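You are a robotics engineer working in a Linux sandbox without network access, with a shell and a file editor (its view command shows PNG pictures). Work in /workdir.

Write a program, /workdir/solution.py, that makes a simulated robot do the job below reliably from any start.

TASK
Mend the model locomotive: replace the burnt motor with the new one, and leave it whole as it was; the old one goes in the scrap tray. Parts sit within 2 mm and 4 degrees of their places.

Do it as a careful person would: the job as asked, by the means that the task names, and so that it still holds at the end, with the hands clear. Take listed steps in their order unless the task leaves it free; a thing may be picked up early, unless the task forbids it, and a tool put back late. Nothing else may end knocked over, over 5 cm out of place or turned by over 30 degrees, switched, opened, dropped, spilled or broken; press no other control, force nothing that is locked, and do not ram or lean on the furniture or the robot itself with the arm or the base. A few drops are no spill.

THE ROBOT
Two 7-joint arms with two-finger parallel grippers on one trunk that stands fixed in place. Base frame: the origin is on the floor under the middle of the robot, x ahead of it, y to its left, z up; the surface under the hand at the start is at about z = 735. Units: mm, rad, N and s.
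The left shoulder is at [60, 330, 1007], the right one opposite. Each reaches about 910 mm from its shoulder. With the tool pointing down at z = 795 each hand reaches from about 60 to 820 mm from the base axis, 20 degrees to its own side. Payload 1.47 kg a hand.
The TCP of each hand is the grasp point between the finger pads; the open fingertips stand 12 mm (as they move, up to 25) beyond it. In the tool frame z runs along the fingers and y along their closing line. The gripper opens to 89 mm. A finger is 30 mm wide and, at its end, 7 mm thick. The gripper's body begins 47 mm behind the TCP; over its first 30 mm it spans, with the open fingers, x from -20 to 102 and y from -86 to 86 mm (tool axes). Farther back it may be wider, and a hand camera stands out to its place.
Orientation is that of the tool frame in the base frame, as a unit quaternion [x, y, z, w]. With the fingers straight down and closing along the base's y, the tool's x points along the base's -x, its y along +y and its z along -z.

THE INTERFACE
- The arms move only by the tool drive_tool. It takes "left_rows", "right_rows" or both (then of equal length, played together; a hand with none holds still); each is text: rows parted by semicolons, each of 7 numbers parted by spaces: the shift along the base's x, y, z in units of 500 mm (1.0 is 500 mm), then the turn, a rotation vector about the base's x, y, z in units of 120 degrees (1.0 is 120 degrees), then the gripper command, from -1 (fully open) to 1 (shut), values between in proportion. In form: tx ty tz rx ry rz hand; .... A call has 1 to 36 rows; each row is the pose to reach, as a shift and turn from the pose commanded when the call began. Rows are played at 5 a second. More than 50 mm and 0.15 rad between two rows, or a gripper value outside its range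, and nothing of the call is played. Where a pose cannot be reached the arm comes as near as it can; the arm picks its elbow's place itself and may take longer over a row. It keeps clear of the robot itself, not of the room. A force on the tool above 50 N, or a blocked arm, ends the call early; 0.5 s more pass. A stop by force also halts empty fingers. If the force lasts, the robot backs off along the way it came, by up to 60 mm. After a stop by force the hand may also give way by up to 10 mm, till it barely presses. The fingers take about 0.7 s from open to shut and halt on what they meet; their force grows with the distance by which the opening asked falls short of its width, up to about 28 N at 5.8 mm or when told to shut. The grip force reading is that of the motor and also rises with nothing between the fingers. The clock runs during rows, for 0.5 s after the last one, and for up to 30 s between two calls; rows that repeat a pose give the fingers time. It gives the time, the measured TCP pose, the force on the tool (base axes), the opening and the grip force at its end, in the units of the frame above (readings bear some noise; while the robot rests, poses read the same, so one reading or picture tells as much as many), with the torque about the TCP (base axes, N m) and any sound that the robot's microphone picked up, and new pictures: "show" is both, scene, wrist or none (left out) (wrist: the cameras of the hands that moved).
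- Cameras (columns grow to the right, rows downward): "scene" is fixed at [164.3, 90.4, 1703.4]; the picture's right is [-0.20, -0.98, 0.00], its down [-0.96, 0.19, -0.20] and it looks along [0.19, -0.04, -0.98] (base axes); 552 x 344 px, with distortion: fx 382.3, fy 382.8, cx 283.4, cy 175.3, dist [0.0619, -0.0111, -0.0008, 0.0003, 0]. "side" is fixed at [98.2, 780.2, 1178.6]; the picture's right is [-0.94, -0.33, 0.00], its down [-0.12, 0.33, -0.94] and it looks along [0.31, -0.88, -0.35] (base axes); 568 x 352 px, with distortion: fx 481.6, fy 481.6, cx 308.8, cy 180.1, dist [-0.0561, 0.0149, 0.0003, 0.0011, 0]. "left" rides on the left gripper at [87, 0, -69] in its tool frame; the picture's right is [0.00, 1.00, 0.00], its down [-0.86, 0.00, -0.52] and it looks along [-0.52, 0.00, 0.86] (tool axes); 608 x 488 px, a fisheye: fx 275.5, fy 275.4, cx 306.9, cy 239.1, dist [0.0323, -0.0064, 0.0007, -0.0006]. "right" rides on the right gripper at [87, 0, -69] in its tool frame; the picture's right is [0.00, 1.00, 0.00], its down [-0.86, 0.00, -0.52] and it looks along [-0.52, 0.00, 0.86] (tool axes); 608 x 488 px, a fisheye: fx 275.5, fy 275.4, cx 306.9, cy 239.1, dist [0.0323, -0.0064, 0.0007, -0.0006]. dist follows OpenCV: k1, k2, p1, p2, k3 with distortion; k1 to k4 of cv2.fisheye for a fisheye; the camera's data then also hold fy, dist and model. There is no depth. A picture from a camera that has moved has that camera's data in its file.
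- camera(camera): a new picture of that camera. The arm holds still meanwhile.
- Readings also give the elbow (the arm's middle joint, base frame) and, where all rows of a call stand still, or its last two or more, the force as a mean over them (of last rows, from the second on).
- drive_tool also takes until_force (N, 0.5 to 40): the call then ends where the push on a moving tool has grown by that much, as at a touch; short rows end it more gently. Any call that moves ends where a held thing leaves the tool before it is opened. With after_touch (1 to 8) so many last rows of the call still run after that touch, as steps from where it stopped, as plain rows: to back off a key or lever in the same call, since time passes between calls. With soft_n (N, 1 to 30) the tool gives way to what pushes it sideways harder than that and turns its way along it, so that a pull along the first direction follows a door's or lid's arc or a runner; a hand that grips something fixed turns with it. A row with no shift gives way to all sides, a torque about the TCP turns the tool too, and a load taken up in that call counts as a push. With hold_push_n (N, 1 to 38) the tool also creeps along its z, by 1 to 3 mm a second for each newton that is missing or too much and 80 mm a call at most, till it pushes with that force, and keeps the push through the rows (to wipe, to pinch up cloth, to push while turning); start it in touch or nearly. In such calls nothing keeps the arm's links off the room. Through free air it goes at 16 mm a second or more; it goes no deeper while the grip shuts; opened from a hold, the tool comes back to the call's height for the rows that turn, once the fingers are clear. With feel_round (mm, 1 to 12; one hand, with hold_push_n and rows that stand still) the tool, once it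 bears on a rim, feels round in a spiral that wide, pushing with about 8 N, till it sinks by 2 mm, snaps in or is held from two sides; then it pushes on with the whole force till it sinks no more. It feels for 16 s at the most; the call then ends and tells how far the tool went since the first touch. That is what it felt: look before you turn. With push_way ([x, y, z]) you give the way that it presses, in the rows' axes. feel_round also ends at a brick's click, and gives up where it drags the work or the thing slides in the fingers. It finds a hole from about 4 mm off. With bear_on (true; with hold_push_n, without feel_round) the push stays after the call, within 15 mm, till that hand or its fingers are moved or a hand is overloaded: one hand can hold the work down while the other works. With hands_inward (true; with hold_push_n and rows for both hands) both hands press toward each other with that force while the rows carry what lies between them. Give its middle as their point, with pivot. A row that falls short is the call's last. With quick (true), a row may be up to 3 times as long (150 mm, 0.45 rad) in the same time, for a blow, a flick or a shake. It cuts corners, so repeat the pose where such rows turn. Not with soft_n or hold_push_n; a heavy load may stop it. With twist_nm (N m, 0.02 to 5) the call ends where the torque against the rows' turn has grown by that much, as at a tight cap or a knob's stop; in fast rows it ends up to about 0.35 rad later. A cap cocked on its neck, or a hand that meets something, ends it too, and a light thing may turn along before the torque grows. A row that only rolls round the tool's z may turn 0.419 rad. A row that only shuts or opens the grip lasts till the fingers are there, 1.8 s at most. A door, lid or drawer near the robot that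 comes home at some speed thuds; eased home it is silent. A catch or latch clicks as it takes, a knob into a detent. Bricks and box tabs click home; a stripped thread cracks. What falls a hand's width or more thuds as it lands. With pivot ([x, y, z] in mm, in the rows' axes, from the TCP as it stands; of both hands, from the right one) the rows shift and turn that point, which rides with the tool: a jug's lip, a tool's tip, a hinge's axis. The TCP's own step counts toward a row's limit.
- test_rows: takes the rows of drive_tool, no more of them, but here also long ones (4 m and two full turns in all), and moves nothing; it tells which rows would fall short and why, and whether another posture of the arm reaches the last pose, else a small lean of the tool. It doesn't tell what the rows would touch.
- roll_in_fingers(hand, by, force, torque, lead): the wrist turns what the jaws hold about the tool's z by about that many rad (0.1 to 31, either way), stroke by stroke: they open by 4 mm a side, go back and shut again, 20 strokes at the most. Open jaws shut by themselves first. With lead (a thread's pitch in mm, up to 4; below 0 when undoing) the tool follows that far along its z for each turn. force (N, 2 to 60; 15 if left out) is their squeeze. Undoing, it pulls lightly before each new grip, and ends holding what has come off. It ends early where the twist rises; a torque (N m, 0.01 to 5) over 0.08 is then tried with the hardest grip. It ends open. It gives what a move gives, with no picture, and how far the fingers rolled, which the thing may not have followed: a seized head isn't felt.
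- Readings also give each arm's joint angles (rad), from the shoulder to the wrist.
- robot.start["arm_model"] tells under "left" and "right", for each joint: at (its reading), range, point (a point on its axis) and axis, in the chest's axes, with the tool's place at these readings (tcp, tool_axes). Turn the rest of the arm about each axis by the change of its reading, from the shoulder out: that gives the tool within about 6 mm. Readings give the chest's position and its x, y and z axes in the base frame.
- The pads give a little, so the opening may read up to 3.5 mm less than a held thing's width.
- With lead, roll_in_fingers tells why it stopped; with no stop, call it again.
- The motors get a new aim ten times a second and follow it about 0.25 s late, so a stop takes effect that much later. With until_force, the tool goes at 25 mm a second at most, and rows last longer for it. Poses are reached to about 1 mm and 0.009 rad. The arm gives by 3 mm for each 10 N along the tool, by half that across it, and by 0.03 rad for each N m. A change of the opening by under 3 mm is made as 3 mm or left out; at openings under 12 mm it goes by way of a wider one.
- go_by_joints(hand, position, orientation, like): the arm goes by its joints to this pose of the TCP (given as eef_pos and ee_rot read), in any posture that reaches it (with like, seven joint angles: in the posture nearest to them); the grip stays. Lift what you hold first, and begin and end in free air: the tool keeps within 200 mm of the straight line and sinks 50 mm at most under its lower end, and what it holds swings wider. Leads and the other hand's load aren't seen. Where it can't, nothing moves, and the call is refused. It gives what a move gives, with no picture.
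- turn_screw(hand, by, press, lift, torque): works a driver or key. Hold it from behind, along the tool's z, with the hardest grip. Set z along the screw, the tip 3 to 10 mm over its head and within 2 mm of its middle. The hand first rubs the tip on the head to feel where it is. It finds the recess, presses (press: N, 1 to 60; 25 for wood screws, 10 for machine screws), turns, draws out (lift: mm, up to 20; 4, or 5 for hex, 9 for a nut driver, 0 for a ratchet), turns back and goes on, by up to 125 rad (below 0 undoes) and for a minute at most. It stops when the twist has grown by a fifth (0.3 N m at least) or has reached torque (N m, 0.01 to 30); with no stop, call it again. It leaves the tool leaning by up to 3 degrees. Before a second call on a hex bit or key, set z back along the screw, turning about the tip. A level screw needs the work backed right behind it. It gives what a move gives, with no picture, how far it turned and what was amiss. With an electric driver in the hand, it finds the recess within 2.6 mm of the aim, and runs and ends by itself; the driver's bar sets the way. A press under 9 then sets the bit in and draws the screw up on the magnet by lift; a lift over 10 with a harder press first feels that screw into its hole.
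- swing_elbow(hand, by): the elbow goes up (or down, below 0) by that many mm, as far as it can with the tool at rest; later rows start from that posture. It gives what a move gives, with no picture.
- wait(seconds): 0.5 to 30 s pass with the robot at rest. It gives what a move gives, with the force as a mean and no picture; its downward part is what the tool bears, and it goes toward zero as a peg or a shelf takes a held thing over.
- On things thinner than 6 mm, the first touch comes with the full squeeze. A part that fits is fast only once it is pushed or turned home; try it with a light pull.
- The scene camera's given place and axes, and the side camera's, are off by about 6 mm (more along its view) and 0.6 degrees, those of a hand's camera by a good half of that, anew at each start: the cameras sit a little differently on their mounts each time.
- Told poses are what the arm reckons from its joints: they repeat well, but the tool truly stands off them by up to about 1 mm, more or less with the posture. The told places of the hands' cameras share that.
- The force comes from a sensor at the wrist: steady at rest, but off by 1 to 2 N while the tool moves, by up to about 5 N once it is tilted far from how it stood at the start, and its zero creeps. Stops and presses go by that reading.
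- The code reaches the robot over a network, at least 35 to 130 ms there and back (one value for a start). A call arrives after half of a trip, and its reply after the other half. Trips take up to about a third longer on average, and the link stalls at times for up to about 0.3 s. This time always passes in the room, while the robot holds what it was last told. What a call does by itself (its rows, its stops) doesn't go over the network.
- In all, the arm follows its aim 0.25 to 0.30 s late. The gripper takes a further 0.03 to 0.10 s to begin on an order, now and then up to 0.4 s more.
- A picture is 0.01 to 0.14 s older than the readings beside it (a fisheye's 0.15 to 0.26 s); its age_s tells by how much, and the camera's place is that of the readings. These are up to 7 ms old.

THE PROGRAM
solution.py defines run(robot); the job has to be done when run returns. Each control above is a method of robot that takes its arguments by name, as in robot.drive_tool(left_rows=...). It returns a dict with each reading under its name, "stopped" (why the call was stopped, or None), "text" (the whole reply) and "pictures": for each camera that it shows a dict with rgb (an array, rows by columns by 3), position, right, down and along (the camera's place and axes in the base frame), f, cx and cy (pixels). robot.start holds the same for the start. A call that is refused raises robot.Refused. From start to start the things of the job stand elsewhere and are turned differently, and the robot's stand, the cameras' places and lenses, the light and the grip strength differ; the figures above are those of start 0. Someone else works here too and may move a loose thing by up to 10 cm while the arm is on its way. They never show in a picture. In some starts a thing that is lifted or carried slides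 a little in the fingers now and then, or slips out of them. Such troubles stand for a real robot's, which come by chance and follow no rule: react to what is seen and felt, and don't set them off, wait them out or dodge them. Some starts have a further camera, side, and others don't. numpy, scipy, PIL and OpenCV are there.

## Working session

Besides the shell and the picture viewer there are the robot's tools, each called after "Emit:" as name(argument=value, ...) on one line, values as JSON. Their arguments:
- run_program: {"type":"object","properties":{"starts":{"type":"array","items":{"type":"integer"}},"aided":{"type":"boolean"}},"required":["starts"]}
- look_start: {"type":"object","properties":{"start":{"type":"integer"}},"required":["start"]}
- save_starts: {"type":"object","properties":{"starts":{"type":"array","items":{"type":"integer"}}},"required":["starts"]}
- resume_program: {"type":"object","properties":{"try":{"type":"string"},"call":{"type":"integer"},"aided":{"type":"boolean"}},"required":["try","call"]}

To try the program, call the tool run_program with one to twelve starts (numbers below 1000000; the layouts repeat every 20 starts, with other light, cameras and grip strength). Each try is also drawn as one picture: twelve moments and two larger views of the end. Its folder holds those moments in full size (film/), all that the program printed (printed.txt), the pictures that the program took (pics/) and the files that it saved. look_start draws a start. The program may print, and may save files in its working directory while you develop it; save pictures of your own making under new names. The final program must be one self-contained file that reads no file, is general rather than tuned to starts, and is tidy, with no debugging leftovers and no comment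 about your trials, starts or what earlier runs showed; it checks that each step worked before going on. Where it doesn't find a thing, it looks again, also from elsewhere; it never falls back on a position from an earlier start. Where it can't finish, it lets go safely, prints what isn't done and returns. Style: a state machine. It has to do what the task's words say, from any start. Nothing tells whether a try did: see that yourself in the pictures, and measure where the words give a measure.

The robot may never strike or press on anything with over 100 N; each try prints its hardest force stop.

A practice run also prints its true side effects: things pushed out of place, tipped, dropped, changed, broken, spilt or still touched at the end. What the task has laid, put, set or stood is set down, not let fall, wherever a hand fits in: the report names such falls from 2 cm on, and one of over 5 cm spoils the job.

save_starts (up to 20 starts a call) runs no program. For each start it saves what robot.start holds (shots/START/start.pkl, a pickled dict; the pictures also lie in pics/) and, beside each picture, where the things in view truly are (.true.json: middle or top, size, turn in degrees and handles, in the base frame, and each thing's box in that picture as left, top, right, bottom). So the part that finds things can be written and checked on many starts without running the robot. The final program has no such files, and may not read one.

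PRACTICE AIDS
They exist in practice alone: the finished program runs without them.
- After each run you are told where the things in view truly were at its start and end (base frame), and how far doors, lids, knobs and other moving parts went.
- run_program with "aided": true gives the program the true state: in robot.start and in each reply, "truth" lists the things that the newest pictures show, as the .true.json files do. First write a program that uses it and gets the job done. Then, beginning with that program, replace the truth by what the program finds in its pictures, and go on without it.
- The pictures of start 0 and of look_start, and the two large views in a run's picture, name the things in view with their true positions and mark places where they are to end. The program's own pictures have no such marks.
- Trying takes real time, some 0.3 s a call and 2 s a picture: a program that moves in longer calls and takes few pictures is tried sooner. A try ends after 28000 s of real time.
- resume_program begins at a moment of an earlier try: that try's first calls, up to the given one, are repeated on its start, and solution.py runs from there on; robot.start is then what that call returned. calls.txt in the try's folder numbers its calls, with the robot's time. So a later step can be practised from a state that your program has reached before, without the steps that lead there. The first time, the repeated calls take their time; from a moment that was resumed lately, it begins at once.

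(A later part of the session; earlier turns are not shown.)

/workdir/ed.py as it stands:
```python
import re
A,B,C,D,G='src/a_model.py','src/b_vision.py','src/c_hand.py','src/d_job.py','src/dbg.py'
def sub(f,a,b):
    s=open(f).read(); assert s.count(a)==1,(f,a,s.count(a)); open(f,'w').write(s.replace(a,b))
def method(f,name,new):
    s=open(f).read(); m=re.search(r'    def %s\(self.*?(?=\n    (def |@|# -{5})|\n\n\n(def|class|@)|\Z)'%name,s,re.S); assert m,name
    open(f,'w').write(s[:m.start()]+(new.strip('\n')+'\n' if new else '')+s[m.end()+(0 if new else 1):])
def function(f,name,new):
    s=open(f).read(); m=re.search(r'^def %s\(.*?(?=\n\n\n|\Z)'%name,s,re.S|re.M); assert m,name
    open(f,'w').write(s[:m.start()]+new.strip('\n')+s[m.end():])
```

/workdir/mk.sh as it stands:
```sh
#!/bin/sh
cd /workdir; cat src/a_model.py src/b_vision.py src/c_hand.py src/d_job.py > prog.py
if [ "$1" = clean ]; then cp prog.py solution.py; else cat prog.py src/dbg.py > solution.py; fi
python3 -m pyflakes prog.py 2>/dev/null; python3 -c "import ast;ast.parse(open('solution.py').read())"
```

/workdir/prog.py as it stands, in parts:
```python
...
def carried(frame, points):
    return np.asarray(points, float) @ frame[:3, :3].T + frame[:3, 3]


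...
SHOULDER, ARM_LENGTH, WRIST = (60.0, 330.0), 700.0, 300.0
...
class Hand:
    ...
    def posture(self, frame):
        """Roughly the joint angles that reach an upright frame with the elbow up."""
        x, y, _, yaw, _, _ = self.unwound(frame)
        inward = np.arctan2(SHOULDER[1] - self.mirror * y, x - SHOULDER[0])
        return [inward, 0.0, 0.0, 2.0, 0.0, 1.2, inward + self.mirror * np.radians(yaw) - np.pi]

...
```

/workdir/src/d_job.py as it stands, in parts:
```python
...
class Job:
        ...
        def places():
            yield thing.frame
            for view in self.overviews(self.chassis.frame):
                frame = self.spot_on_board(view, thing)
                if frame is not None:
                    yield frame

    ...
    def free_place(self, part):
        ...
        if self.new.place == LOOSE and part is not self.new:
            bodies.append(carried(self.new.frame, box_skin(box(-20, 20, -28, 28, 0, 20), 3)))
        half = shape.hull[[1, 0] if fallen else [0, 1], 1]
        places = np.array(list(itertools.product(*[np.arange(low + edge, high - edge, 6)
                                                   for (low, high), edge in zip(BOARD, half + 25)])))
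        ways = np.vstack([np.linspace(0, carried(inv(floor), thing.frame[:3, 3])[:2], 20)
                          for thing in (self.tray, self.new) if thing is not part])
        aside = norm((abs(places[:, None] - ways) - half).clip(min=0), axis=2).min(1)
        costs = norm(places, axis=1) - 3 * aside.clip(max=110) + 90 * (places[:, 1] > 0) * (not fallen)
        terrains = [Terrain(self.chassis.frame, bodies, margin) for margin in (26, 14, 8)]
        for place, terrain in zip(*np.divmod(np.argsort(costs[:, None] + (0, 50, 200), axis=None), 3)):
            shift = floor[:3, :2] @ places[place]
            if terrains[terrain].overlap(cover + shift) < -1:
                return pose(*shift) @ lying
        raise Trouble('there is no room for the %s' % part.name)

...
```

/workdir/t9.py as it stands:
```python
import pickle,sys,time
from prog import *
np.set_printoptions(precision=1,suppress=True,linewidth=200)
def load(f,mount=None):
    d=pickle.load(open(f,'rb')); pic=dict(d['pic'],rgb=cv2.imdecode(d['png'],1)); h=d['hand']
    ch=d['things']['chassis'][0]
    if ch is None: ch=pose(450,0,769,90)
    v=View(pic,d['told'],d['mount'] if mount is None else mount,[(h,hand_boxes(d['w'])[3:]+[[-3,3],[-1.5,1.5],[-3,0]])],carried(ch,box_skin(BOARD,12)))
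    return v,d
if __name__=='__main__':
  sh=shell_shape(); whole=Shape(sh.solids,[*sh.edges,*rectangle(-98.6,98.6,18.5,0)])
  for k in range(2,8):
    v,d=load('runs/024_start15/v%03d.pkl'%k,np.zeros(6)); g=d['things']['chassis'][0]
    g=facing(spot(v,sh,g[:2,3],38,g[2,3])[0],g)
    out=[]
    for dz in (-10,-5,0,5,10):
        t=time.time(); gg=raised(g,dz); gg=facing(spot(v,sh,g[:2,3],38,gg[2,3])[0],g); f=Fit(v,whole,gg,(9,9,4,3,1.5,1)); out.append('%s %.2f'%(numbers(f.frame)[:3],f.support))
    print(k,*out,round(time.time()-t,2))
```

View /workdir/m.png

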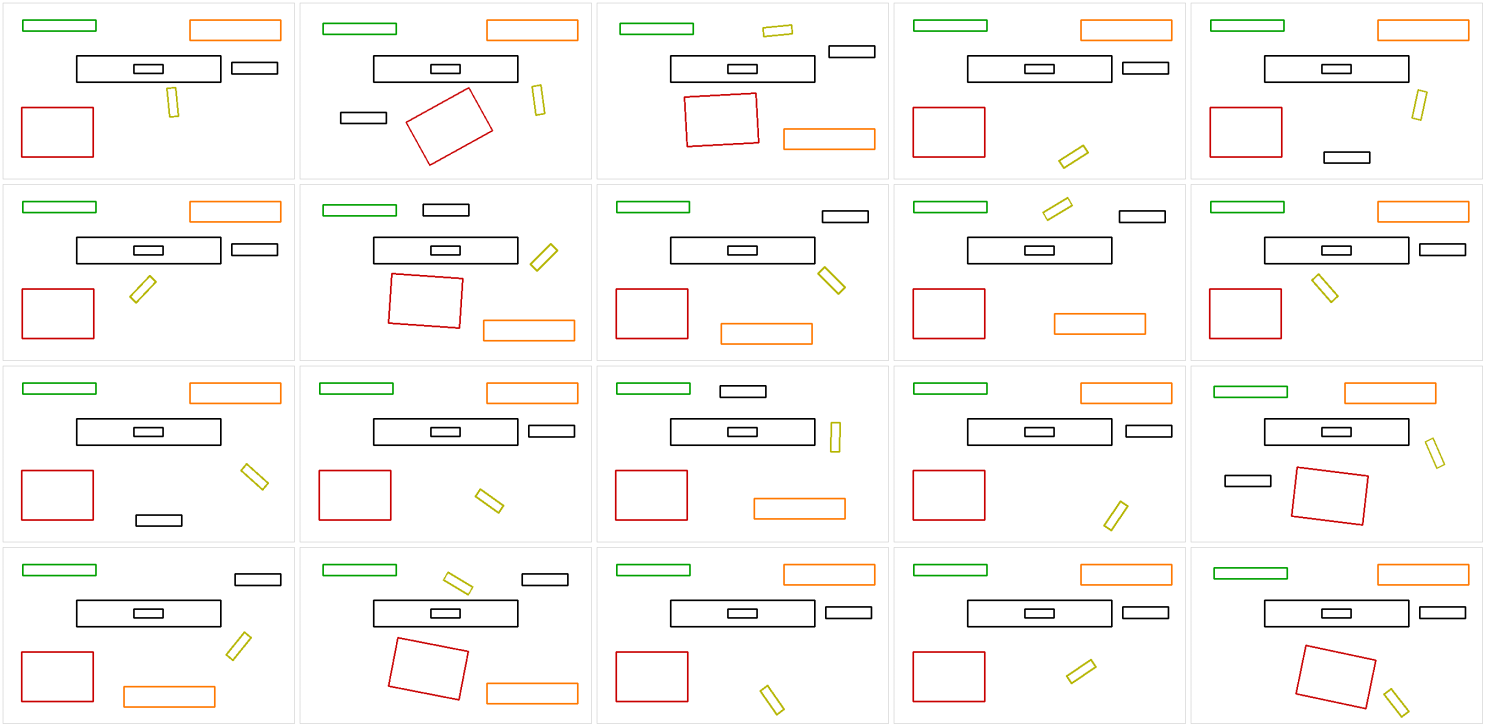

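```bash
cd /workdir && cat > e.py <<'EOF'
from ed import *
sub(D,'''        costs = norm(places, axis=1) - 3 * aside.clip(max=110) + 90 * (places[:, 1] > 0) * (not fallen)
''','''        stretch = self.right.stretch(floor[:3, 3] + places @ floor[:3, :2].T)
        costs = norm(places, axis=1) - 3 * aside.clip(max=100) + 5 * (stretch + 100).clip(min=0)
        costs += 0 if fallen else 60 * (places[:, 1] > 0)
''')
method(C,'reaches','''
    def stretch(self, wrist):
        """Roughly how far places of the wrist lie beyond the arm's reach; below 0, within it."""
        return norm(wrist[..., :2] * (1, self.mirror) - SHOULDER, axis=-1) - ARM_LENGTH

    def reaches(self, frame):
        """Roughly whether the arm gets to a frame with some of the wrist's turn to spare."""
        return abs(self.posture(frame)[6]) < 2.75 and self.stretch(carried(frame, (0, 0, WRIST))) < 0
''')
EOF
python3 e.py && ./mk.sh; python3 t17.py
```

```text
(no output)
```

View /workdir/m.png

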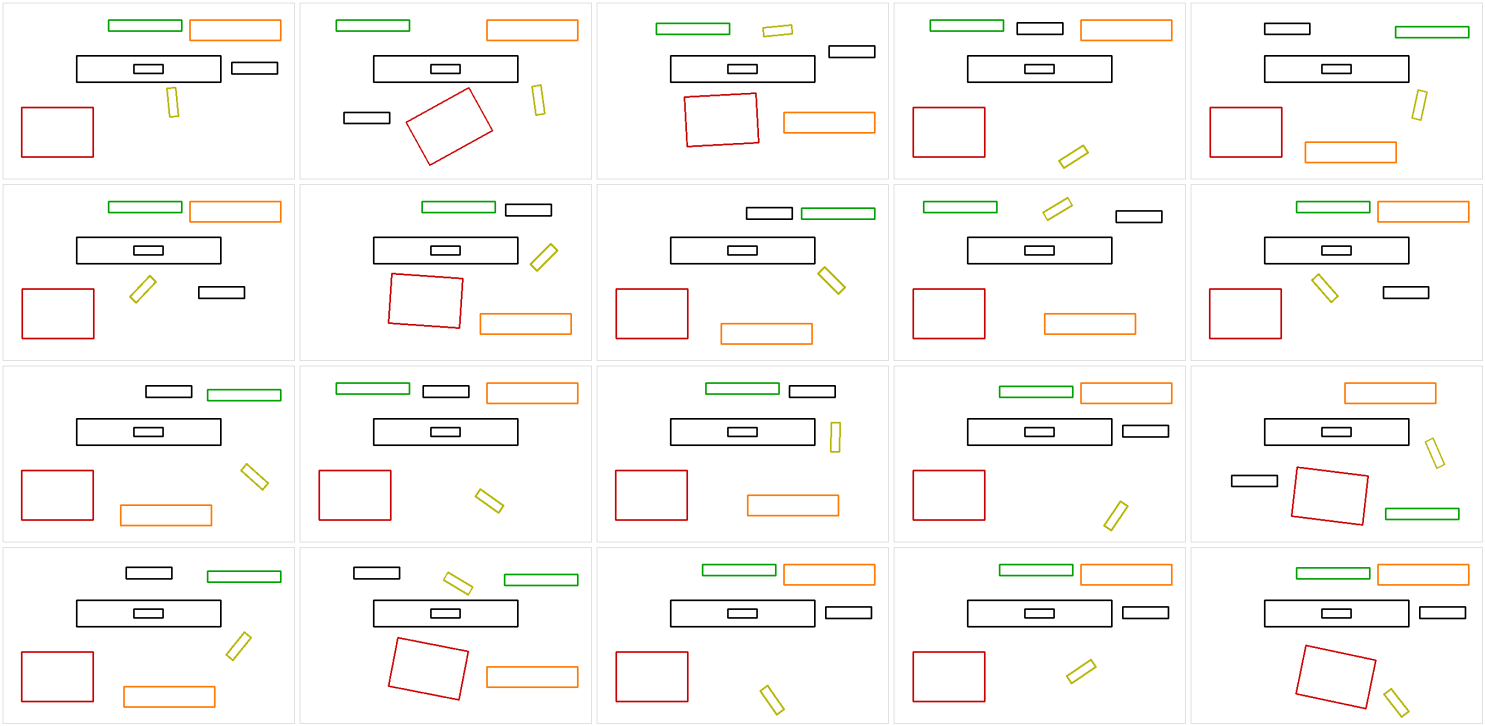

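```bash
cd /workdir && ./mk.sh clean && cat chk.py | head -40
```

```text
import sys,re,glob,os
# chk.py NNN : last TRUTH per thing in the log + troubles
for d in sorted(glob.glob('runs/%s_start*'%sys.argv[1]),key=lambda x:int(x.split('start')[1])):
    L=open(d+'/log.txt').read().splitlines()
    tr=[(i,l[8:90]) for i,l in enumerate(L) if l.startswith('TROUBLE')]
    slides=[]
    for l in L:
        m=re.search(r'FIT v\d+ h(\d+) .*chg \[(.*)\] sup ([\d.]+) slack 8 8',l)
        if m:
            c=[float(v) for v in m.group(2).split()]
            if abs(c[0]+0.3)>1.5 or abs(c[2]-0.8)>1.5 or abs(c[4])>1.5 or float(m.group(3))<0.4: slides.append('h%s x%.1f z%.1f p%.1f s%s'%(m.group(1),c[0],c[2],c[4],m.group(3)))
    tilts=sorted(set(re.findall(r'(\w+)\[[^\]]*\] y[-\d.]+ t([1-9]\d*)',' '.join(l for l in L if 'TRUTH' in l))))
    far=sum(1 for l in L if 'SPOT' in l and 'r340' in l)
    print(d[5:],sum(l.startswith('    ') for l in L),'calls, wide spots',far,'|',open(d+'/printed.txt').read().strip().splitlines()[-1][:60],'| slides',slides,'| tilts',['%s%s'%t for t in tilts][:8])
    for t in tr[:5]: print('     ',*t)
```

Emit:
run_program(starts=[100,101,102,103])

```text
start 100: the program ran to its end; ended at 578 s after 396 calls; force stops 0; side effects: none; picture: runs/033_start100/film.png
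truly, at the start (base frame, mm): new motor middle [389.0, -29.0, 754.0], turned -175.0 degrees; locomotive shell middle [450.0, 15.0, 790.0], turned -90.0 degrees; scrap tray top [335.0, 180.0, 748.0], turned -90.0 degrees; scrap tray middle [335.0, 180.0, 756.0], turned -90.0 degrees; locomotive chassis middle [450.0, 15.0, 770.0], turned -90.0 degrees; blue lead middle [540.0, 421.0, 737.0]; locomotive leaflet middle [667.0, 15.0, 877.0], turned -90.0 degrees; cream project board middle [510.0, 15.0, 749.0], turned -90.0 degrees; yellow lead middle [625.0, 421.0, 737.0]; blue plug middle [520.0, 574.0, 741.0], turned 180.0 degrees; blue plug middle [560.0, 574.0, 741.0], turned -180.0 degrees; yellow plug middle [605.0, 574.0, 741.0], turned -180.0 degrees
truly, at the end (base frame, mm): new motor middle [449.0, 14.0, 775.0], turned 90.0 degrees; locomotive shell middle [449.0, 14.0, 790.0], turned -90.0 degrees; burnt motor middle [335.0, 180.0, 758.0], turned -90.0 degrees; scrap tray top [335.0, 180.0, 748.0], turned -90.0 degrees; scrap tray middle [335.0, 180.0, 756.0], turned -90.0 degrees; blue lead middle [540.0, 421.0, 737.0]; locomotive chassis middle [449.0, 14.0, 770.0], turned -90.0 degrees; yellow lead middle [625.0, 421.0, 737.0]; cream project board middle [510.0, 15.0, 749.0], turned -90.0 degrees; blue plug middle [520.0, 574.0, 741.0], turned 180.0 degrees; blue plug middle [560.0, 574.0, 741.0], turned -180.0 degrees; yellow plug middle [605.0, 574.0, 741.0], turned -180.0 degrees; yellow plug middle [645.0, 574.0, 741.0], turned 180.0 degrees; locomotive leaflet middle [667.0, 15.0, 877.0], turned -90.0 degrees
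The locomotive is mended.

start 101: the program ran to its end; ended at 831 s after 582 calls; force stops 0; side effects: loco chassis was pushed out of place; picture: runs/033_start101/film.png
truly, at the start (base frame, mm): new motor middle [343.0, -204.0, 754.0], turned -172.0 degrees; locomotive shell middle [400.0, -35.0, 790.0], turned -90.0 degrees; scrap tray top [295.0, -42.0, 748.0], turned 119.0 degrees; locomotive leaflet middle [617.0, -35.0, 877.0], turned -90.0 degrees; locomotive chassis middle [400.0, -35.0, 770.0], turned -90.0 degrees; cream project board middle [460.0, -35.0, 749.0], turned -90.0 degrees; scrap tray middle [295.0, -42.0, 756.0], turned 119.0 degrees; blue lead middle [490.0, 371.0, 737.0]; yellow lead middle [575.0, 371.0, 737.0]
truly, at the end (base frame, mm): new motor middle [312.0, 93.0, 794.0], turned 90.0 degrees; decoder board middle [472.0, 102.0, 753.0], turned -90.0 degrees; locomotive shell middle [470.0, -193.0, 765.0], turned -90.0 degrees; burnt motor middle [296.0, -43.0, 758.0], turned -62.0 degrees; scrap tray top [295.0, -43.0, 748.0], turned 119.0 degrees; locomotive chassis middle [312.0, 93.0, 786.0], turned -90.0 degrees; scrap tray middle [295.0, -43.0, 756.0], turned 119.0 degrees; blue lead middle [490.0, 371.0, 737.0]; cream project board middle [460.0, -36.0, 749.0], turned -90.0 degrees; yellow lead middle [575.0, 371.0, 737.0]; blue plug middle [470.0, 525.0, 741.0], turned -180.0 degrees; blue plug middle [510.0, 525.0, 741.0], turned -180.0 degrees; locomotive leaflet middle [616.0, -35.0, 877.0], turned -90.0 degrees; yellow plug middle [555.0, 525.0, 741.0], turned -180.0 degrees; yellow plug middle [595.0, 525.0, 741.0], turned -180.0 degrees
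carry: the right hand was stopped: stopped in row 4 (right hand): the held thing left the tool; the commanded pose is now the measured one
lay_in: the new motor does not go into its socket
lay_in: the new motor does not go into its socket
lay_in: the new motor does not go into its socket
lay_in: the new motor does not go into its socket
carry: something is in the way
carry: something is in the way
Not done: the new motor is not in place; the weight is not in place; the decoder is not in place; the shell is not in place

start 102: the program ran to its end; ended at 602 s after 407 calls; force stops 0; side effects: none; picture: runs/033_start102/film.png
truly, at the start (base frame, mm): new motor middle [469.0, -49.0, 754.0], turned 96.0 degrees; locomotive shell middle [400.0, 15.0, 790.0], turned -90.0 degrees; scrap tray top [307.0, 53.0, 748.0], turned 93.0 degrees; locomotive chassis middle [400.0, 15.0, 770.0], turned -90.0 degrees; locomotive leaflet middle [617.0, 15.0, 877.0], turned -90.0 degrees; cream project board middle [460.0, 15.0, 749.0], turned -90.0 degrees; scrap tray middle [307.0, 53.0, 756.0], turned 93.0 degrees; blue lead middle [490.0, 421.0, 737.0]; yellow lead middle [575.0, 421.0, 737.0]
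truly, at the end (base frame, mm): new motor middle [399.0, 14.0, 775.0], turned 91.0 degrees; locomotive shell middle [399.0, 14.0, 790.0], turned -90.0 degrees; burnt motor middle [306.0, 53.0, 758.0], turned -87.0 degrees; scrap tray top [307.0, 53.0, 748.0], turned 93.0 degrees; scrap tray middle [307.0, 53.0, 756.0], turned 93.0 degrees; locomotive chassis middle [399.0, 14.0, 770.0], turned -90.0 degrees; blue lead middle [490.0, 421.0, 737.0]; cream project board middle [460.0, 15.0, 749.0], turned -90.0 degrees; yellow lead middle [575.0, 421.0, 737.0]; blue plug middle [470.0, 575.0, 741.0], turned -180.0 degrees; locomotive leaflet middle [617.0, 15.0, 877.0], turned -90.0 degrees; blue plug middle [510.0, 575.0, 741.0], turned -180.0 degrees; yellow plug middle [555.0, 575.0, 741.0], turned -180.0 degrees; yellow plug middle [595.0, 575.0, 741.0], turned -180.0 degrees
pull_off: the shell did not come off
The locomotive is mended.

start 103: the program ran to its end; ended at 637 s after 431 calls; force stops 0; side effects: none; picture: runs/033_start103/film.png
truly, at the start (base frame, mm): new motor middle [240.0, -97.0, 754.0], turned 122.0 degrees; locomotive shell middle [400.0, -35.0, 790.0], turned -90.0 degrees; scrap tray top [285.0, 130.0, 748.0], turned -90.0 degrees; scrap tray middle [285.0, 130.0, 756.0], turned -90.0 degrees; locomotive leaflet middle [617.0, -35.0, 877.0], turned -90.0 degrees; locomotive chassis middle [400.0, -35.0, 770.0], turned -90.0 degrees; cream project board middle [460.0, -35.0, 749.0], turned -90.0 degrees; blue lead middle [490.0, 371.0, 737.0]; yellow lead middle [575.0, 371.0, 737.0]
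truly, at the end (base frame, mm): new motor middle [399.0, -36.0, 775.0], turned 90.0 degrees; locomotive shell middle [399.0, -36.0, 790.0], turned -90.0 degrees; burnt motor middle [286.0, 129.0, 758.0], turned -90.0 degrees; scrap tray top [285.0, 130.0, 748.0], turned -90.0 degrees; scrap tray middle [285.0, 130.0, 756.0], turned -90.0 degrees; blue lead middle [490.0, 371.0, 737.0]; locomotive chassis middle [399.0, -36.0, 770.0], turned -90.0 degrees; yellow lead middle [575.0, 371.0, 737.0]; cream project board middle [460.0, -35.0, 749.0], turned -90.0 degrees; blue plug middle [470.0, 525.0, 741.0], turned -180.0 degrees; blue plug middle [510.0, 525.0, 741.0], turned -180.0 degrees; yellow plug middle [555.0, 525.0, 741.0], turned -180.0 degrees; yellow plug middle [595.0, 525.0, 741.0], turned -180.0 degrees; locomotive leaflet middle [617.0, -35.0, 877.0], turned -90.0 degrees
pull_off: the burnt motor did not come off
The locomotive is mended.
```

```bash
cd /workdir && ./mk.sh && cp -r src old/src_033
```

```text
(no output)
```

Emit:
run_program(starts=[101,102,103], aided=true)

```text
start 101: the program ran to its end; ended at 498 s after 278 calls; force stops 0; side effects: none; picture: runs/034_start101/film.png
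truly, at the start (base frame, mm): new motor middle [343.0, -204.0, 754.0], turned -172.0 degrees; locomotive shell middle [400.0, -35.0, 790.0], turned -90.0 degrees; scrap tray top [295.0, -42.0, 748.0], turned 119.0 degrees; locomotive leaflet middle [617.0, -35.0, 877.0], turned -90.0 degrees; locomotive chassis middle [400.0, -35.0, 770.0], turned -90.0 degrees; cream project board middle [460.0, -35.0, 749.0], turned -90.0 degrees; scrap tray middle [295.0, -42.0, 756.0], turned 119.0 degrees; blue lead middle [490.0, 371.0, 737.0]; yellow lead middle [575.0, 371.0, 737.0]
truly, at the end (base frame, mm): new motor middle [343.0, -204.0, 754.0], turned -172.0 degrees; bridge weight middle [309.0, 108.0, 755.0], turned -90.0 degrees; decoder board middle [478.0, 98.0, 753.0], turned -88.0 degrees; locomotive shell middle [471.0, -192.0, 765.0], turned -90.0 degrees; burnt motor middle [353.0, -25.0, 754.0], turned -39.0 degrees; scrap tray top [292.0, -43.0, 748.0], turned 118.0 degrees; blue lead middle [490.0, 371.0, 737.0]; yellow lead middle [575.0, 371.0, 737.0]; blue plug middle [470.0, 525.0, 741.0], turned -180.0 degrees; locomotive chassis middle [400.0, -35.0, 770.0], turned -90.0 degrees; blue plug middle [510.0, 525.0, 741.0], turned -180.0 degrees; yellow plug middle [555.0, 525.0, 741.0], turned -180.0 degrees; scrap tray middle [292.0, -43.0, 756.0], turned 118.0 degrees; locomotive leaflet middle [617.0, -35.0, 877.0], turned -90.0 degrees; cream project board middle [460.0, -35.0, 749.0], turned -90.0 degrees; yellow plug middle [595.0, 525.0, 741.0], turned -180.0 degrees
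carry: the right hand was stopped: stopped in row 11 (right hand): the held thing left the tool; the commanded pose is now the measured one
carry: the right hand was stopped: stopped in row 7 (right hand): the held thing left the tool; the commanded pose is now the measured one
grip: the fingers met something beside the burnt motor
grip: the fingers met something beside the burnt motor
grip: the fingers met something beside the burnt motor
grip: the fingers met something beside the burnt motor
Not done: the new motor is not in place; the weight is not in place; the decoder is not in place; the shell is not in place; the burnt motor is not in the scrap tray

start 102: the program ran to its end; ended at 601 s after 412 calls; force stops 0; side effects: none; picture: runs/034_start102/film.png
truly, at the start (base frame, mm): new motor middle [469.0, -49.0, 754.0], turned 96.0 degrees; locomotive shell middle [400.0, 15.0, 790.0], turned -90.0 degrees; scrap tray top [307.0, 53.0, 748.0], turned 93.0 degrees; locomotive chassis middle [400.0, 15.0, 770.0], turned -90.0 degrees; locomotive leaflet middle [617.0, 15.0, 877.0], turned -90.0 degrees; cream project board middle [460.0, 15.0, 749.0], turned -90.0 degrees; scrap tray middle [307.0, 53.0, 756.0], turned 93.0 degrees; blue lead middle [490.0, 421.0, 737.0]; yellow lead middle [575.0, 421.0, 737.0]
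truly, at the end (base frame, mm): new motor middle [399.0, 16.0, 775.0], turned 91.0 degrees; locomotive shell middle [399.0, 16.0, 790.0], turned -90.0 degrees; burnt motor middle [308.0, 53.0, 758.0], turned -87.0 degrees; scrap tray top [307.0, 53.0, 748.0], turned 93.0 degrees; scrap tray middle [307.0, 53.0, 756.0], turned 93.0 degrees; locomotive chassis middle [399.0, 16.0, 770.0], turned -90.0 degrees; blue lead middle [490.0, 421.0, 737.0]; cream project board middle [460.0, 15.0, 749.0], turned -90.0 degrees; yellow lead middle [575.0, 421.0, 737.0]; blue plug middle [470.0, 575.0, 741.0], turned -180.0 degrees; locomotive leaflet middle [617.0, 15.0, 877.0], turned -90.0 degrees; blue plug middle [510.0, 575.0, 741.0], turned -180.0 degrees; yellow plug middle [555.0, 575.0, 741.0], turned -180.0 degrees; yellow plug middle [595.0, 575.0, 741.0], turned -180.0 degrees
The locomotive is mended.

start 103: the program ran to its end; ended at 582 s after 397 calls; force stops 0; side effects: none; picture: runs/034_start103/film.png
truly, at the start (base frame, mm): new motor middle [240.0, -97.0, 754.0], turned 122.0 degrees; locomotive shell middle [400.0, -35.0, 790.0], turned -90.0 degrees; scrap tray top [285.0, 130.0, 748.0], turned -90.0 degrees; scrap tray middle [285.0, 130.0, 756.0], turned -90.0 degrees; locomotive leaflet middle [617.0, -35.0, 877.0], turned -90.0 degrees; locomotive chassis middle [400.0, -35.0, 770.0], turned -90.0 degrees; cream project board middle [460.0, -35.0, 749.0], turned -90.0 degrees; blue lead middle [490.0, 371.0, 737.0]; yellow lead middle [575.0, 371.0, 737.0]
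truly, at the end (base frame, mm): new motor middle [399.0, -36.0, 775.0], turned 90.0 degrees; locomotive shell middle [399.0, -36.0, 790.0], turned -90.0 degrees; burnt motor middle [284.0, 130.0, 758.0], turned -90.0 degrees; scrap tray top [285.0, 130.0, 748.0], turned -90.0 degrees; scrap tray middle [285.0, 130.0, 756.0], turned -90.0 degrees; blue lead middle [490.0, 371.0, 737.0]; locomotive chassis middle [399.0, -36.0, 770.0], turned -90.0 degrees; yellow lead middle [575.0, 371.0, 737.0]; cream project board middle [460.0, -35.0, 749.0], turned -90.0 degrees; blue plug middle [470.0, 525.0, 741.0], turned -180.0 degrees; blue plug middle [510.0, 525.0, 741.0], turned -180.0 degrees; yellow plug middle [555.0, 525.0, 741.0], turned -180.0 degrees; yellow plug middle [595.0, 525.0, 741.0], turned -180.0 degrees; locomotive leaflet middle [617.0, -35.0, 877.0], turned -90.0 degrees
carry: the right hand was stopped: stopped in row 8 (right hand): the held thing left the tool; the commanded pose is now the measured one
The locomotive is mended.
```

```bash
cd /workdir && ls runs/033_start101 | head; ls runs/033_start101/pics | wc -l; head -c 1500 runs/033_start101/calls.txt; echo; grep -n "held thing" runs/033_start101/calls.txt | cut -c1-250; grep -E "^(STATE|TROUBLE)" runs/034_start101/log.txt | cut -c1-110 | tail -50
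```

```text
calls.txt
film
film.png
pics
printed.txt
solution.py
88
1 2.5 s go_by_joints
2 8.7 s go_by_joints
3 9.7 s drive_tool
4 11.1 s drive_tool
5 14.9 s drive_tool
6 19.1 s drive_tool
7 23.6 s drive_tool
8 25.0 s drive_tool
9 27.3 s drive_tool
10 28.7 s drive_tool
11 29.8 s drive_tool
12 32.8 s drive_tool
13 34.2 s drive_tool
14 35.3 s drive_tool
15 38.5 s drive_tool
16 39.9 s drive_tool
17 41.6 s drive_tool
18 44.8 s drive_tool
19 46.2 s drive_tool
20 47.5 s drive_tool
21 48.9 s drive_tool
22 51.0 s drive_tool
23 52.2 s drive_tool
24 55.8 s drive_tool
25 57.0 s drive_tool
26 57.9 s drive_tool
27 60.7 s drive_tool
28 61.7 s drive_tool
29 63.2 s drive_tool
30 65.8 s drive_tool
31 67.2 s drive_tool
32 68.2 s drive_tool
33 69.2 s drive_tool
34 71.6 s drive_tool
35 73.0 s drive_tool
36 75.4 s drive_tool
37 79.9 s drive_tool
38 81.4 s drive_tool
39 82.6 s drive_tool
40 83.8 s drive_tool
41 85.6 s drive_tool
42 86.8 s drive_tool
43 88.1 s drive_tool
44 89.3 s drive_tool
45 90.5 s drive_tool
46 92.5 s drive_tool
47 93.8 s drive_tool
48 95.0 s drive_tool
49 96.2 s drive_tool
50 97.4 s drive_tool
51 98.7 s drive_tool
52 99.9 s drive_tool
53 101.1 s drive_tool
54 102.3 s drive_tool
55 103.6 s drive_tool
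56 104.8 s drive_tool
57 106.0 s drive_tool
58 107.3 s drive_tool
59 108.6 s drive_tool
60 109.8 s drive_tool
61 111.0 s drive_tool
62 112.2 s drive_tool
63 113.5 s drive_tool
64 114.7 s drive_tool
65 115.9 s drive_tool
66 117.2 s drive_tool
67 118.4 s drive_tool
68 119.4 s drive_tool
69 121.0 s drive_tool
70 123.9 s drive_tool
71 125.0 s drive_too
STATE set_down shell t=124.0 J 0.3 0.2 0.0 2.4 -0.0 0.6 1.9 | -0.2 -0.0 -0.3 2.4 0.9 1.5 -2.5 mount 
STATE choose shell t=135.4 J 0.3 0.1 0.0 2.4 -0.0 0.6 1.9 | -0.2 -0.0 -0.3 2.4 0.9 1.5 -2.5 mount 
STATE locate decoder t=135.4 J 0.3 0.1 0.0 2.4 -0.0 0.6 1.9 | -0.2 -0.0 -0.3 2.4 0.9 1.5 -2.5 mount 
STATE grip decoder t=140.0 J 0.6 0.2 0.2 2.3 -0.0 0.7 2.3 | -0.2 -0.0 -0.3 2.4 0.9 1.5 -2.5 mount 
STATE pull_off decoder t=145.6 J 0.6 0.2 0.2 2.3 -0.1 0.7 2.3 | -0.2 -0.0 -0.3 2.4 0.9 1.5 -2.5 mount 
STATE carry decoder t=171.6 J 0.6 0.2 0.2 2.3 -0.0 0.7 2.3 | -0.2 -0.1 -0.3 2.4 0.9 1.5 -2.5 mount 
TROUBLE carry the right hand was stopped: stopped in row 11 (right hand): the held thing left the tool; the co
STATE recover decoder t=175.7 J 0.7 0.6 0.2 1.7 -0.1 0.9 2.4 | -0.2 -0.1 -0.3 2.4 0.9 1.5 -2.5 mount 
STATE survey decoder t=177.7 J 0.7 0.5 0.2 1.6 -0.1 1.0 2.4 | -0.2 -0.1 -0.3 2.4 0.9 1.5 -2.5 mount [ 0.5  1.5
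STATE choose decoder t=183.7 J 0.5 -0.2 0.1 2.2 0.0 1.2 2.2 | -0.2 -0.1 -0.3 2.4 0.9 1.5 -2.5 mount 
STATE search decoder t=183.7 J 0.5 -0.2 0.1 2.2 0.0 1.2 2.2 | -0.2 -0.1 -0.3 2.4 0.9 1.5 -2.5 mount 
STATE choose decoder t=191.5 J 0.7 0.6 0.1 1.6 -0.1 0.9 2.5 | -0.2 -0.1 -0.3 2.4 0.9 1.5 -2.5 mount 
STATE locate weight t=191.5 J 0.7 0.6 0.1 1.6 -0.1 0.9 2.5 | -0.2 -0.1 -0.3 2.4 0.9 1.5 -2.5 mount 
STATE grip weight t=196.4 J 0.6 0.2 0.1 2.3 -0.0 0.7 2.3 | -0.2 -0.1 -0.3 2.4 0.9 1.5 -2.5 mount 
STATE carry weight t=202.2 J 0.6 0.2 0.1 2.3 -0.1 0.6 2.3 | -0.2 -0.1 -0.3 2.4 0.9 1.5 -2.5 mount 
STATE set_down weight t=209.3 J 0.8 0.4 0.2 2.1 -0.1 0.7 2.7 | -0.2 -0.1 -0.3 2.4 0.9 1.5 -2.5 mount 
STATE choose weight t=219.3 J 0.8 0.4 0.2 2.1 -0.1 0.7 2.7 | -0.2 -0.1 -0.3 2.4 0.9 1.5 -2.5 mount 
STATE locate burnt motor t=219.3 J 0.8 0.4 0.2 2.1 -0.1 0.7 2.7 | -0.2 -0.1 -0.3 2.4 0.9 1.5 -2.5 mount 
STATE grip burnt motor t=223.7 J 0.6 0.2 0.1 2.3 -0.0 0.7 2.3 | -0.2 -0.1 -0.3 2.4 0.9 1.5 -2.5 mount 
STATE pull_off burnt motor t=229.5 J 0.6 0.2 0.1 2.3 -0.1 0.6 2.3 | -0.2 -0.1 -0.3 2.4 0.9 1.5 -2.5 mount 
STATE carry burnt motor t=271.1 J 0.6 0.2 0.1 2.3 -0.0 0.6 2.3 | -0.2 -0.1 -0.3 2.4 0.9 1.5 -2.5 mount 
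TROUBLE carry the right hand was stopped: stopped in row 7 (right hand): the held thing left the tool; the com
STATE recover burnt motor t=273.9 J 0.7 0.1 0.2 2.4 -0.0 0.7 2.5 | -0.2 -0.1 -0.3 2.4 0.9 1.5 -2.5 mount 
STATE survey burnt motor t=275.9 J 0.7 -0.0 0.2 2.4 0.0 0.8 2.5 | -0.2 -0.1 -0.3 2.4 0.9 1.5 -2.5 mount [ 0.5 
STATE choose burnt motor t=281.4 J 0.6 -0.2 0.1 2.2 0.0 1.2 2.2 | -0.2 -0.1 -0.3 2.4 0.9 1.5 -2.5 mount 
STATE search burnt motor t=281.4 J 0.6 -0.2 0.1 2.2 0.0 1.2 2.2 | -0.2 -0.1 -0.3 2.4 0.9 1.5 -2.5 mount 
STATE grip burnt motor t=308.6 J 1.0 0.1 0.1 2.4 -0.0 0.6 1.7 | -0.2 -0.1 -0.3 2.4 0.9 1.5 -2.5 mount 
TROUBLE grip the fingers met something beside the burnt motor
STATE recover burnt motor t=319.1 J 0.7 0.2 0.1 2.4 -0.0 0.5 -0.1 | -0.2 -0.1 -0.3 2.4 0.9 1.5 -2.5 mount 
STATE survey burnt motor t=321.2 J 0.7 0.1 0.1 2.4 -0.0 0.6 -0.1 | -0.2 -0.1 -0.3 2.4 0.9 1.5 -2.5 mount [ 0.5
STATE choose burnt motor t=330.1 J 0.4 -0.2 0.2 2.2 0.1 1.2 2.2 | -0.2 -0.1 -0.3 2.4 0.9 1.5 -2.5 mount 
STATE search burnt motor t=330.1 J 0.4 -0.2 0.2 2.2 0.1 1.2 2.2 | -0.2 -0.1 -0.3 2.4 0.9 1.5 -2.5 mount 
STATE grip burnt motor t=374.8 J 0.8 0.2 0.1 2.2 -0.0 0.8 2.3 | -0.2 -0.1 -0.3 2.4 0.9 1.5 -2.5 mount 
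TROUBLE grip the fingers met something beside the burnt motor
STATE recover burnt motor t=387.0 J 0.5 0.2 0.3 2.4 -0.1 0.6 0.0 | -0.2 -0.1 -0.3 2.4 0.9 1.5 -2.5 mount 
STATE survey burnt motor t=389.0 J 0.5 0.1 0.3 2.4 -0.0 0.6 -0.0 | -0.2 -0.1 -0.3 2.4 0.9 1.5 -2.5 mount [ 0.5
STATE choose burnt motor t=397.9 J 0.2 -0.3 0.4 2.2 0.1 1.2 2.1 | -0.2 -0.1 -0.3 2.4 0.9 1.5 -2.5 mount 
STATE search burnt motor t=397.9 J 0.2 -0.3 0.4 2.2 0.1 1.2 2.1 | -0.2 -0.1 -0.3 2.4 0.9 1.5 -2.5 mount 
STATE grip burnt motor t=424.8 J 0.6 0.1 0.5 2.4 -0.1 0.7 1.7 | -0.2 -0.1 -0.3 2.4 0.9 1.5 -2.5 mount 
TROUBLE grip the fingers met something beside the burnt motor
STATE recover burnt motor t=435.1 J 0.3 0.2 0.5 2.4 -0.2 0.6 0.0 | -0.2 -0.1 -0.3 2.4 0.9 1.5 -2.5 mount 
STATE survey burnt motor t=438.1 J 0.3 0.1 0.5 2.4 -0.1 0.7 -0.0 | -0.2 -0.1 -0.3 2.4 0.9 1.5 -2.5 mount [ 0.5
STATE choose burnt motor t=446.9 J -0.0 -0.3 0.6 2.2 0.2 1.2 2.1 | -0.2 -0.1 -0.3 2.4 0.9 1.5 -2.5 mount 
STATE search burnt motor t=446.9 J -0.0 -0.3 0.6 2.2 0.2 1.2 2.1 | -0.2 -0.1 -0.3 2.4 0.9 1.5 -2.5 mount 
STATE grip burnt motor t=471.3 J 0.4 0.2 0.7 2.3 -0.2 0.7 2.0 | -0.2 -0.1 -0.3 2.4 0.9 1.5 -2.5 mount 
TROUBLE grip the fingers met something beside the burnt motor
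STATE recover burnt motor t=482.3 J -0.0 0.3 0.8 2.4 -0.4 0.6 -0.0 | -0.2 -0.1 -0.3 2.4 0.9 1.5 -2.5 mount 
STATE survey burnt motor t=491.3 J 0.6 -0.4 0.0 2.4 0.0 1.2 2.2 | -0.2 -0.1 -0.3 2.4 0.9 1.5 -2.5 mount [ 0.5 
STATE choose burnt motor t=493.8 J 0.6 -0.2 0.0 2.2 0.0 1.2 2.2 | -0.2 -0.1 -0.3 2.4 0.9 1.5 -2.5 mount 
STATE withdraw burnt motor t=493.8 J 0.6 -0.2 0.0 2.2 0.0 1.2 2.2 | -0.2 -0.1 -0.3 2.4 0.9 1.5 -2.5 mount 
```

View /workdir/runs/033_start101/film.png

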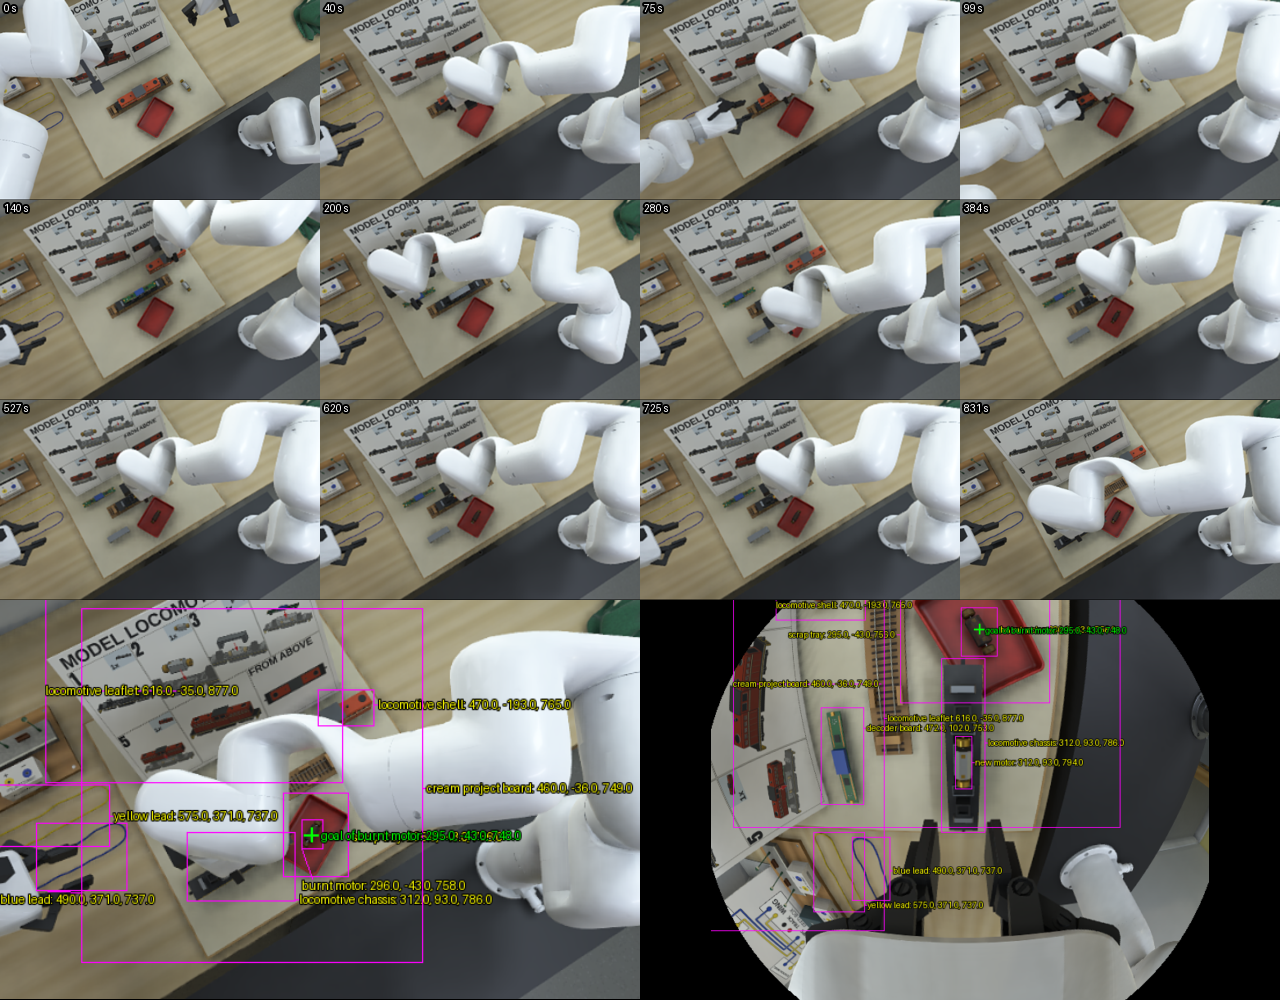

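```bash
cd /workdir && ls runs/033_start101/pics | grep png | tr '\n' ' '; cat exp.sh st.py res.py | head -70; sed -n 172,260p runs/033_start101/calls.txt | awk '{printf "%s:%s ", $1,$2}'
```

```text
000_left.png 000_right.png 000_scene.png 000_side.png 005_right.png 011_right.png 013_right.png 017_right.png 021_right.png 025_right.png 028_right.png 038_right.png 041_right.png 096_right.png 104_right.png 107_right.png 138_right.png 146_right.png 150_right.png 160_right.png 168_right.png 171_right.png 212_right.png 217_right.png 225_right.png 227_right.png 238_right.png 240_right.png 242_right.png 245_right.png 247_right.png 249_right.png 251_right.png 253_right.png 256_right.png 265_right.png 353_right.png 358_right.png 446_right.png 451_right.png 530_right.png 535_right.png 621_right.png 629_right.png #!/bin/sh
# exp.sh file.py : solution.py = prog + dbg + experiment (which redefines run)
cd /workdir; ./mk.sh; cat res.py $1 >> solution.py
import pickle,sys
from prog import *
d=pickle.load(open(sys.argv[1],'rb'))
print('MOUNT =',[round(float(v),3) for v in d['mount']])
print('THINGS =',{k:(None if f is None else [round(float(v),2) for v in numbers(f)],p) for k,(f,p) in d['things'].items()})


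def resumed(robot, mount, things, bracket=None):
    """A Job in the state saved in a view pickle."""
    job = Job.__new__(Job)
    start = dict(robot.start)
    class R:
        pass
    pics = start.get('pictures') or {}
    if 'right' not in pics:
        robot.start.update(robot.drive_tool(right_rows='0 0 0 0 0 0 %f' % (1 - 2 * min(89, start['right_gripper_width']) / 89), show='wrist'))
    job.__init__(robot)
    job.mount = np.array(mount)
    for t in [job.chassis, job.tray, *job.parts]:
        f, pl = things[t.name]
        t.frame, t.place = (None if f is None else pose(*f)), pl
    job.left.opening = 0
    return job
172:275.0 173:277.0 174:278.0 175:280.2 176:281.1 177:281.9 178:283.3 179:284.4 180:285.8 181:286.7 182:289.0 183:290.4 184:291.3 185:292.1 186:294.1 187:295.5 188:296.8 189:298.2 190:299.6 191:302.4 192:303.8 193:305.3 194:306.4 195:308.2 196:309.8 197:311.3 198:312.1 199:313.4 200:316.0 201:319.4 202:320.8 203:323.4 204:324.8 205:326.4 206:327.9 207:330.1 208:331.6 209:334.8 210:336.2 211:338.0 212:339.4 213:341.1 214:342.5 215:343.9 216:345.4 217:348.6 218:350.1 219:351.6 220:352.7 221:354.5 222:356.3 223:357.7 224:360.8 225:361.6 226:363.0 227:364.4 228:365.5 229:366.8 230:368.0 231:369.2 232:370.4 233:371.6 234:372.9 235:374.1 236:375.3 237:376.6 238:377.8 239:379.0 240:380.2 241:381.4 242:382.7 243:383.9 244:385.1 245:386.3 246:387.6 247:388.8 248:390.0 249:391.2 250:392.5 251:393.7 252:394.9 253:396.1 254:397.4 255:398.6 256:399.8 257:401.0 258:402.3 259:403.5 260:404.7 
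```

```bash
cd /workdir && cat > mo.py <<'EOF'
import sys,cv2,numpy as np
d=sys.argv[1]; cols=int(sys.argv[2]); x0,y0,x1,y1=map(int,sys.argv[3].split(',')); S=float(sys.argv[4])
ims=[]
for n in sys.argv[5:]:
    im=cv2.imread('runs/%s/pics/%03d_right.png'%(d,int(n)))[y0:y1,x0:x1]; im=cv2.resize(im,None,fx=S,fy=S,interpolation=cv2.INTER_CUBIC); im=(255*(im/255.)**0.75).astype(np.uint8); cv2.putText(im,n,(5,20),0,0.7,(0,255,255),2); ims.append(im)
while len(ims)%cols: ims.append(ims[0]*0)
cv2.imwrite('m.png',np.vstack([np.hstack(ims[i:i+cols]) for i in range(0,len(ims),cols)]))
EOF
python3 mo.py 033_start101 4 180,100,430,400 1.6 217 227 238 245 247 249 251 253 256 265 358 535
```

```text
(no output)
```

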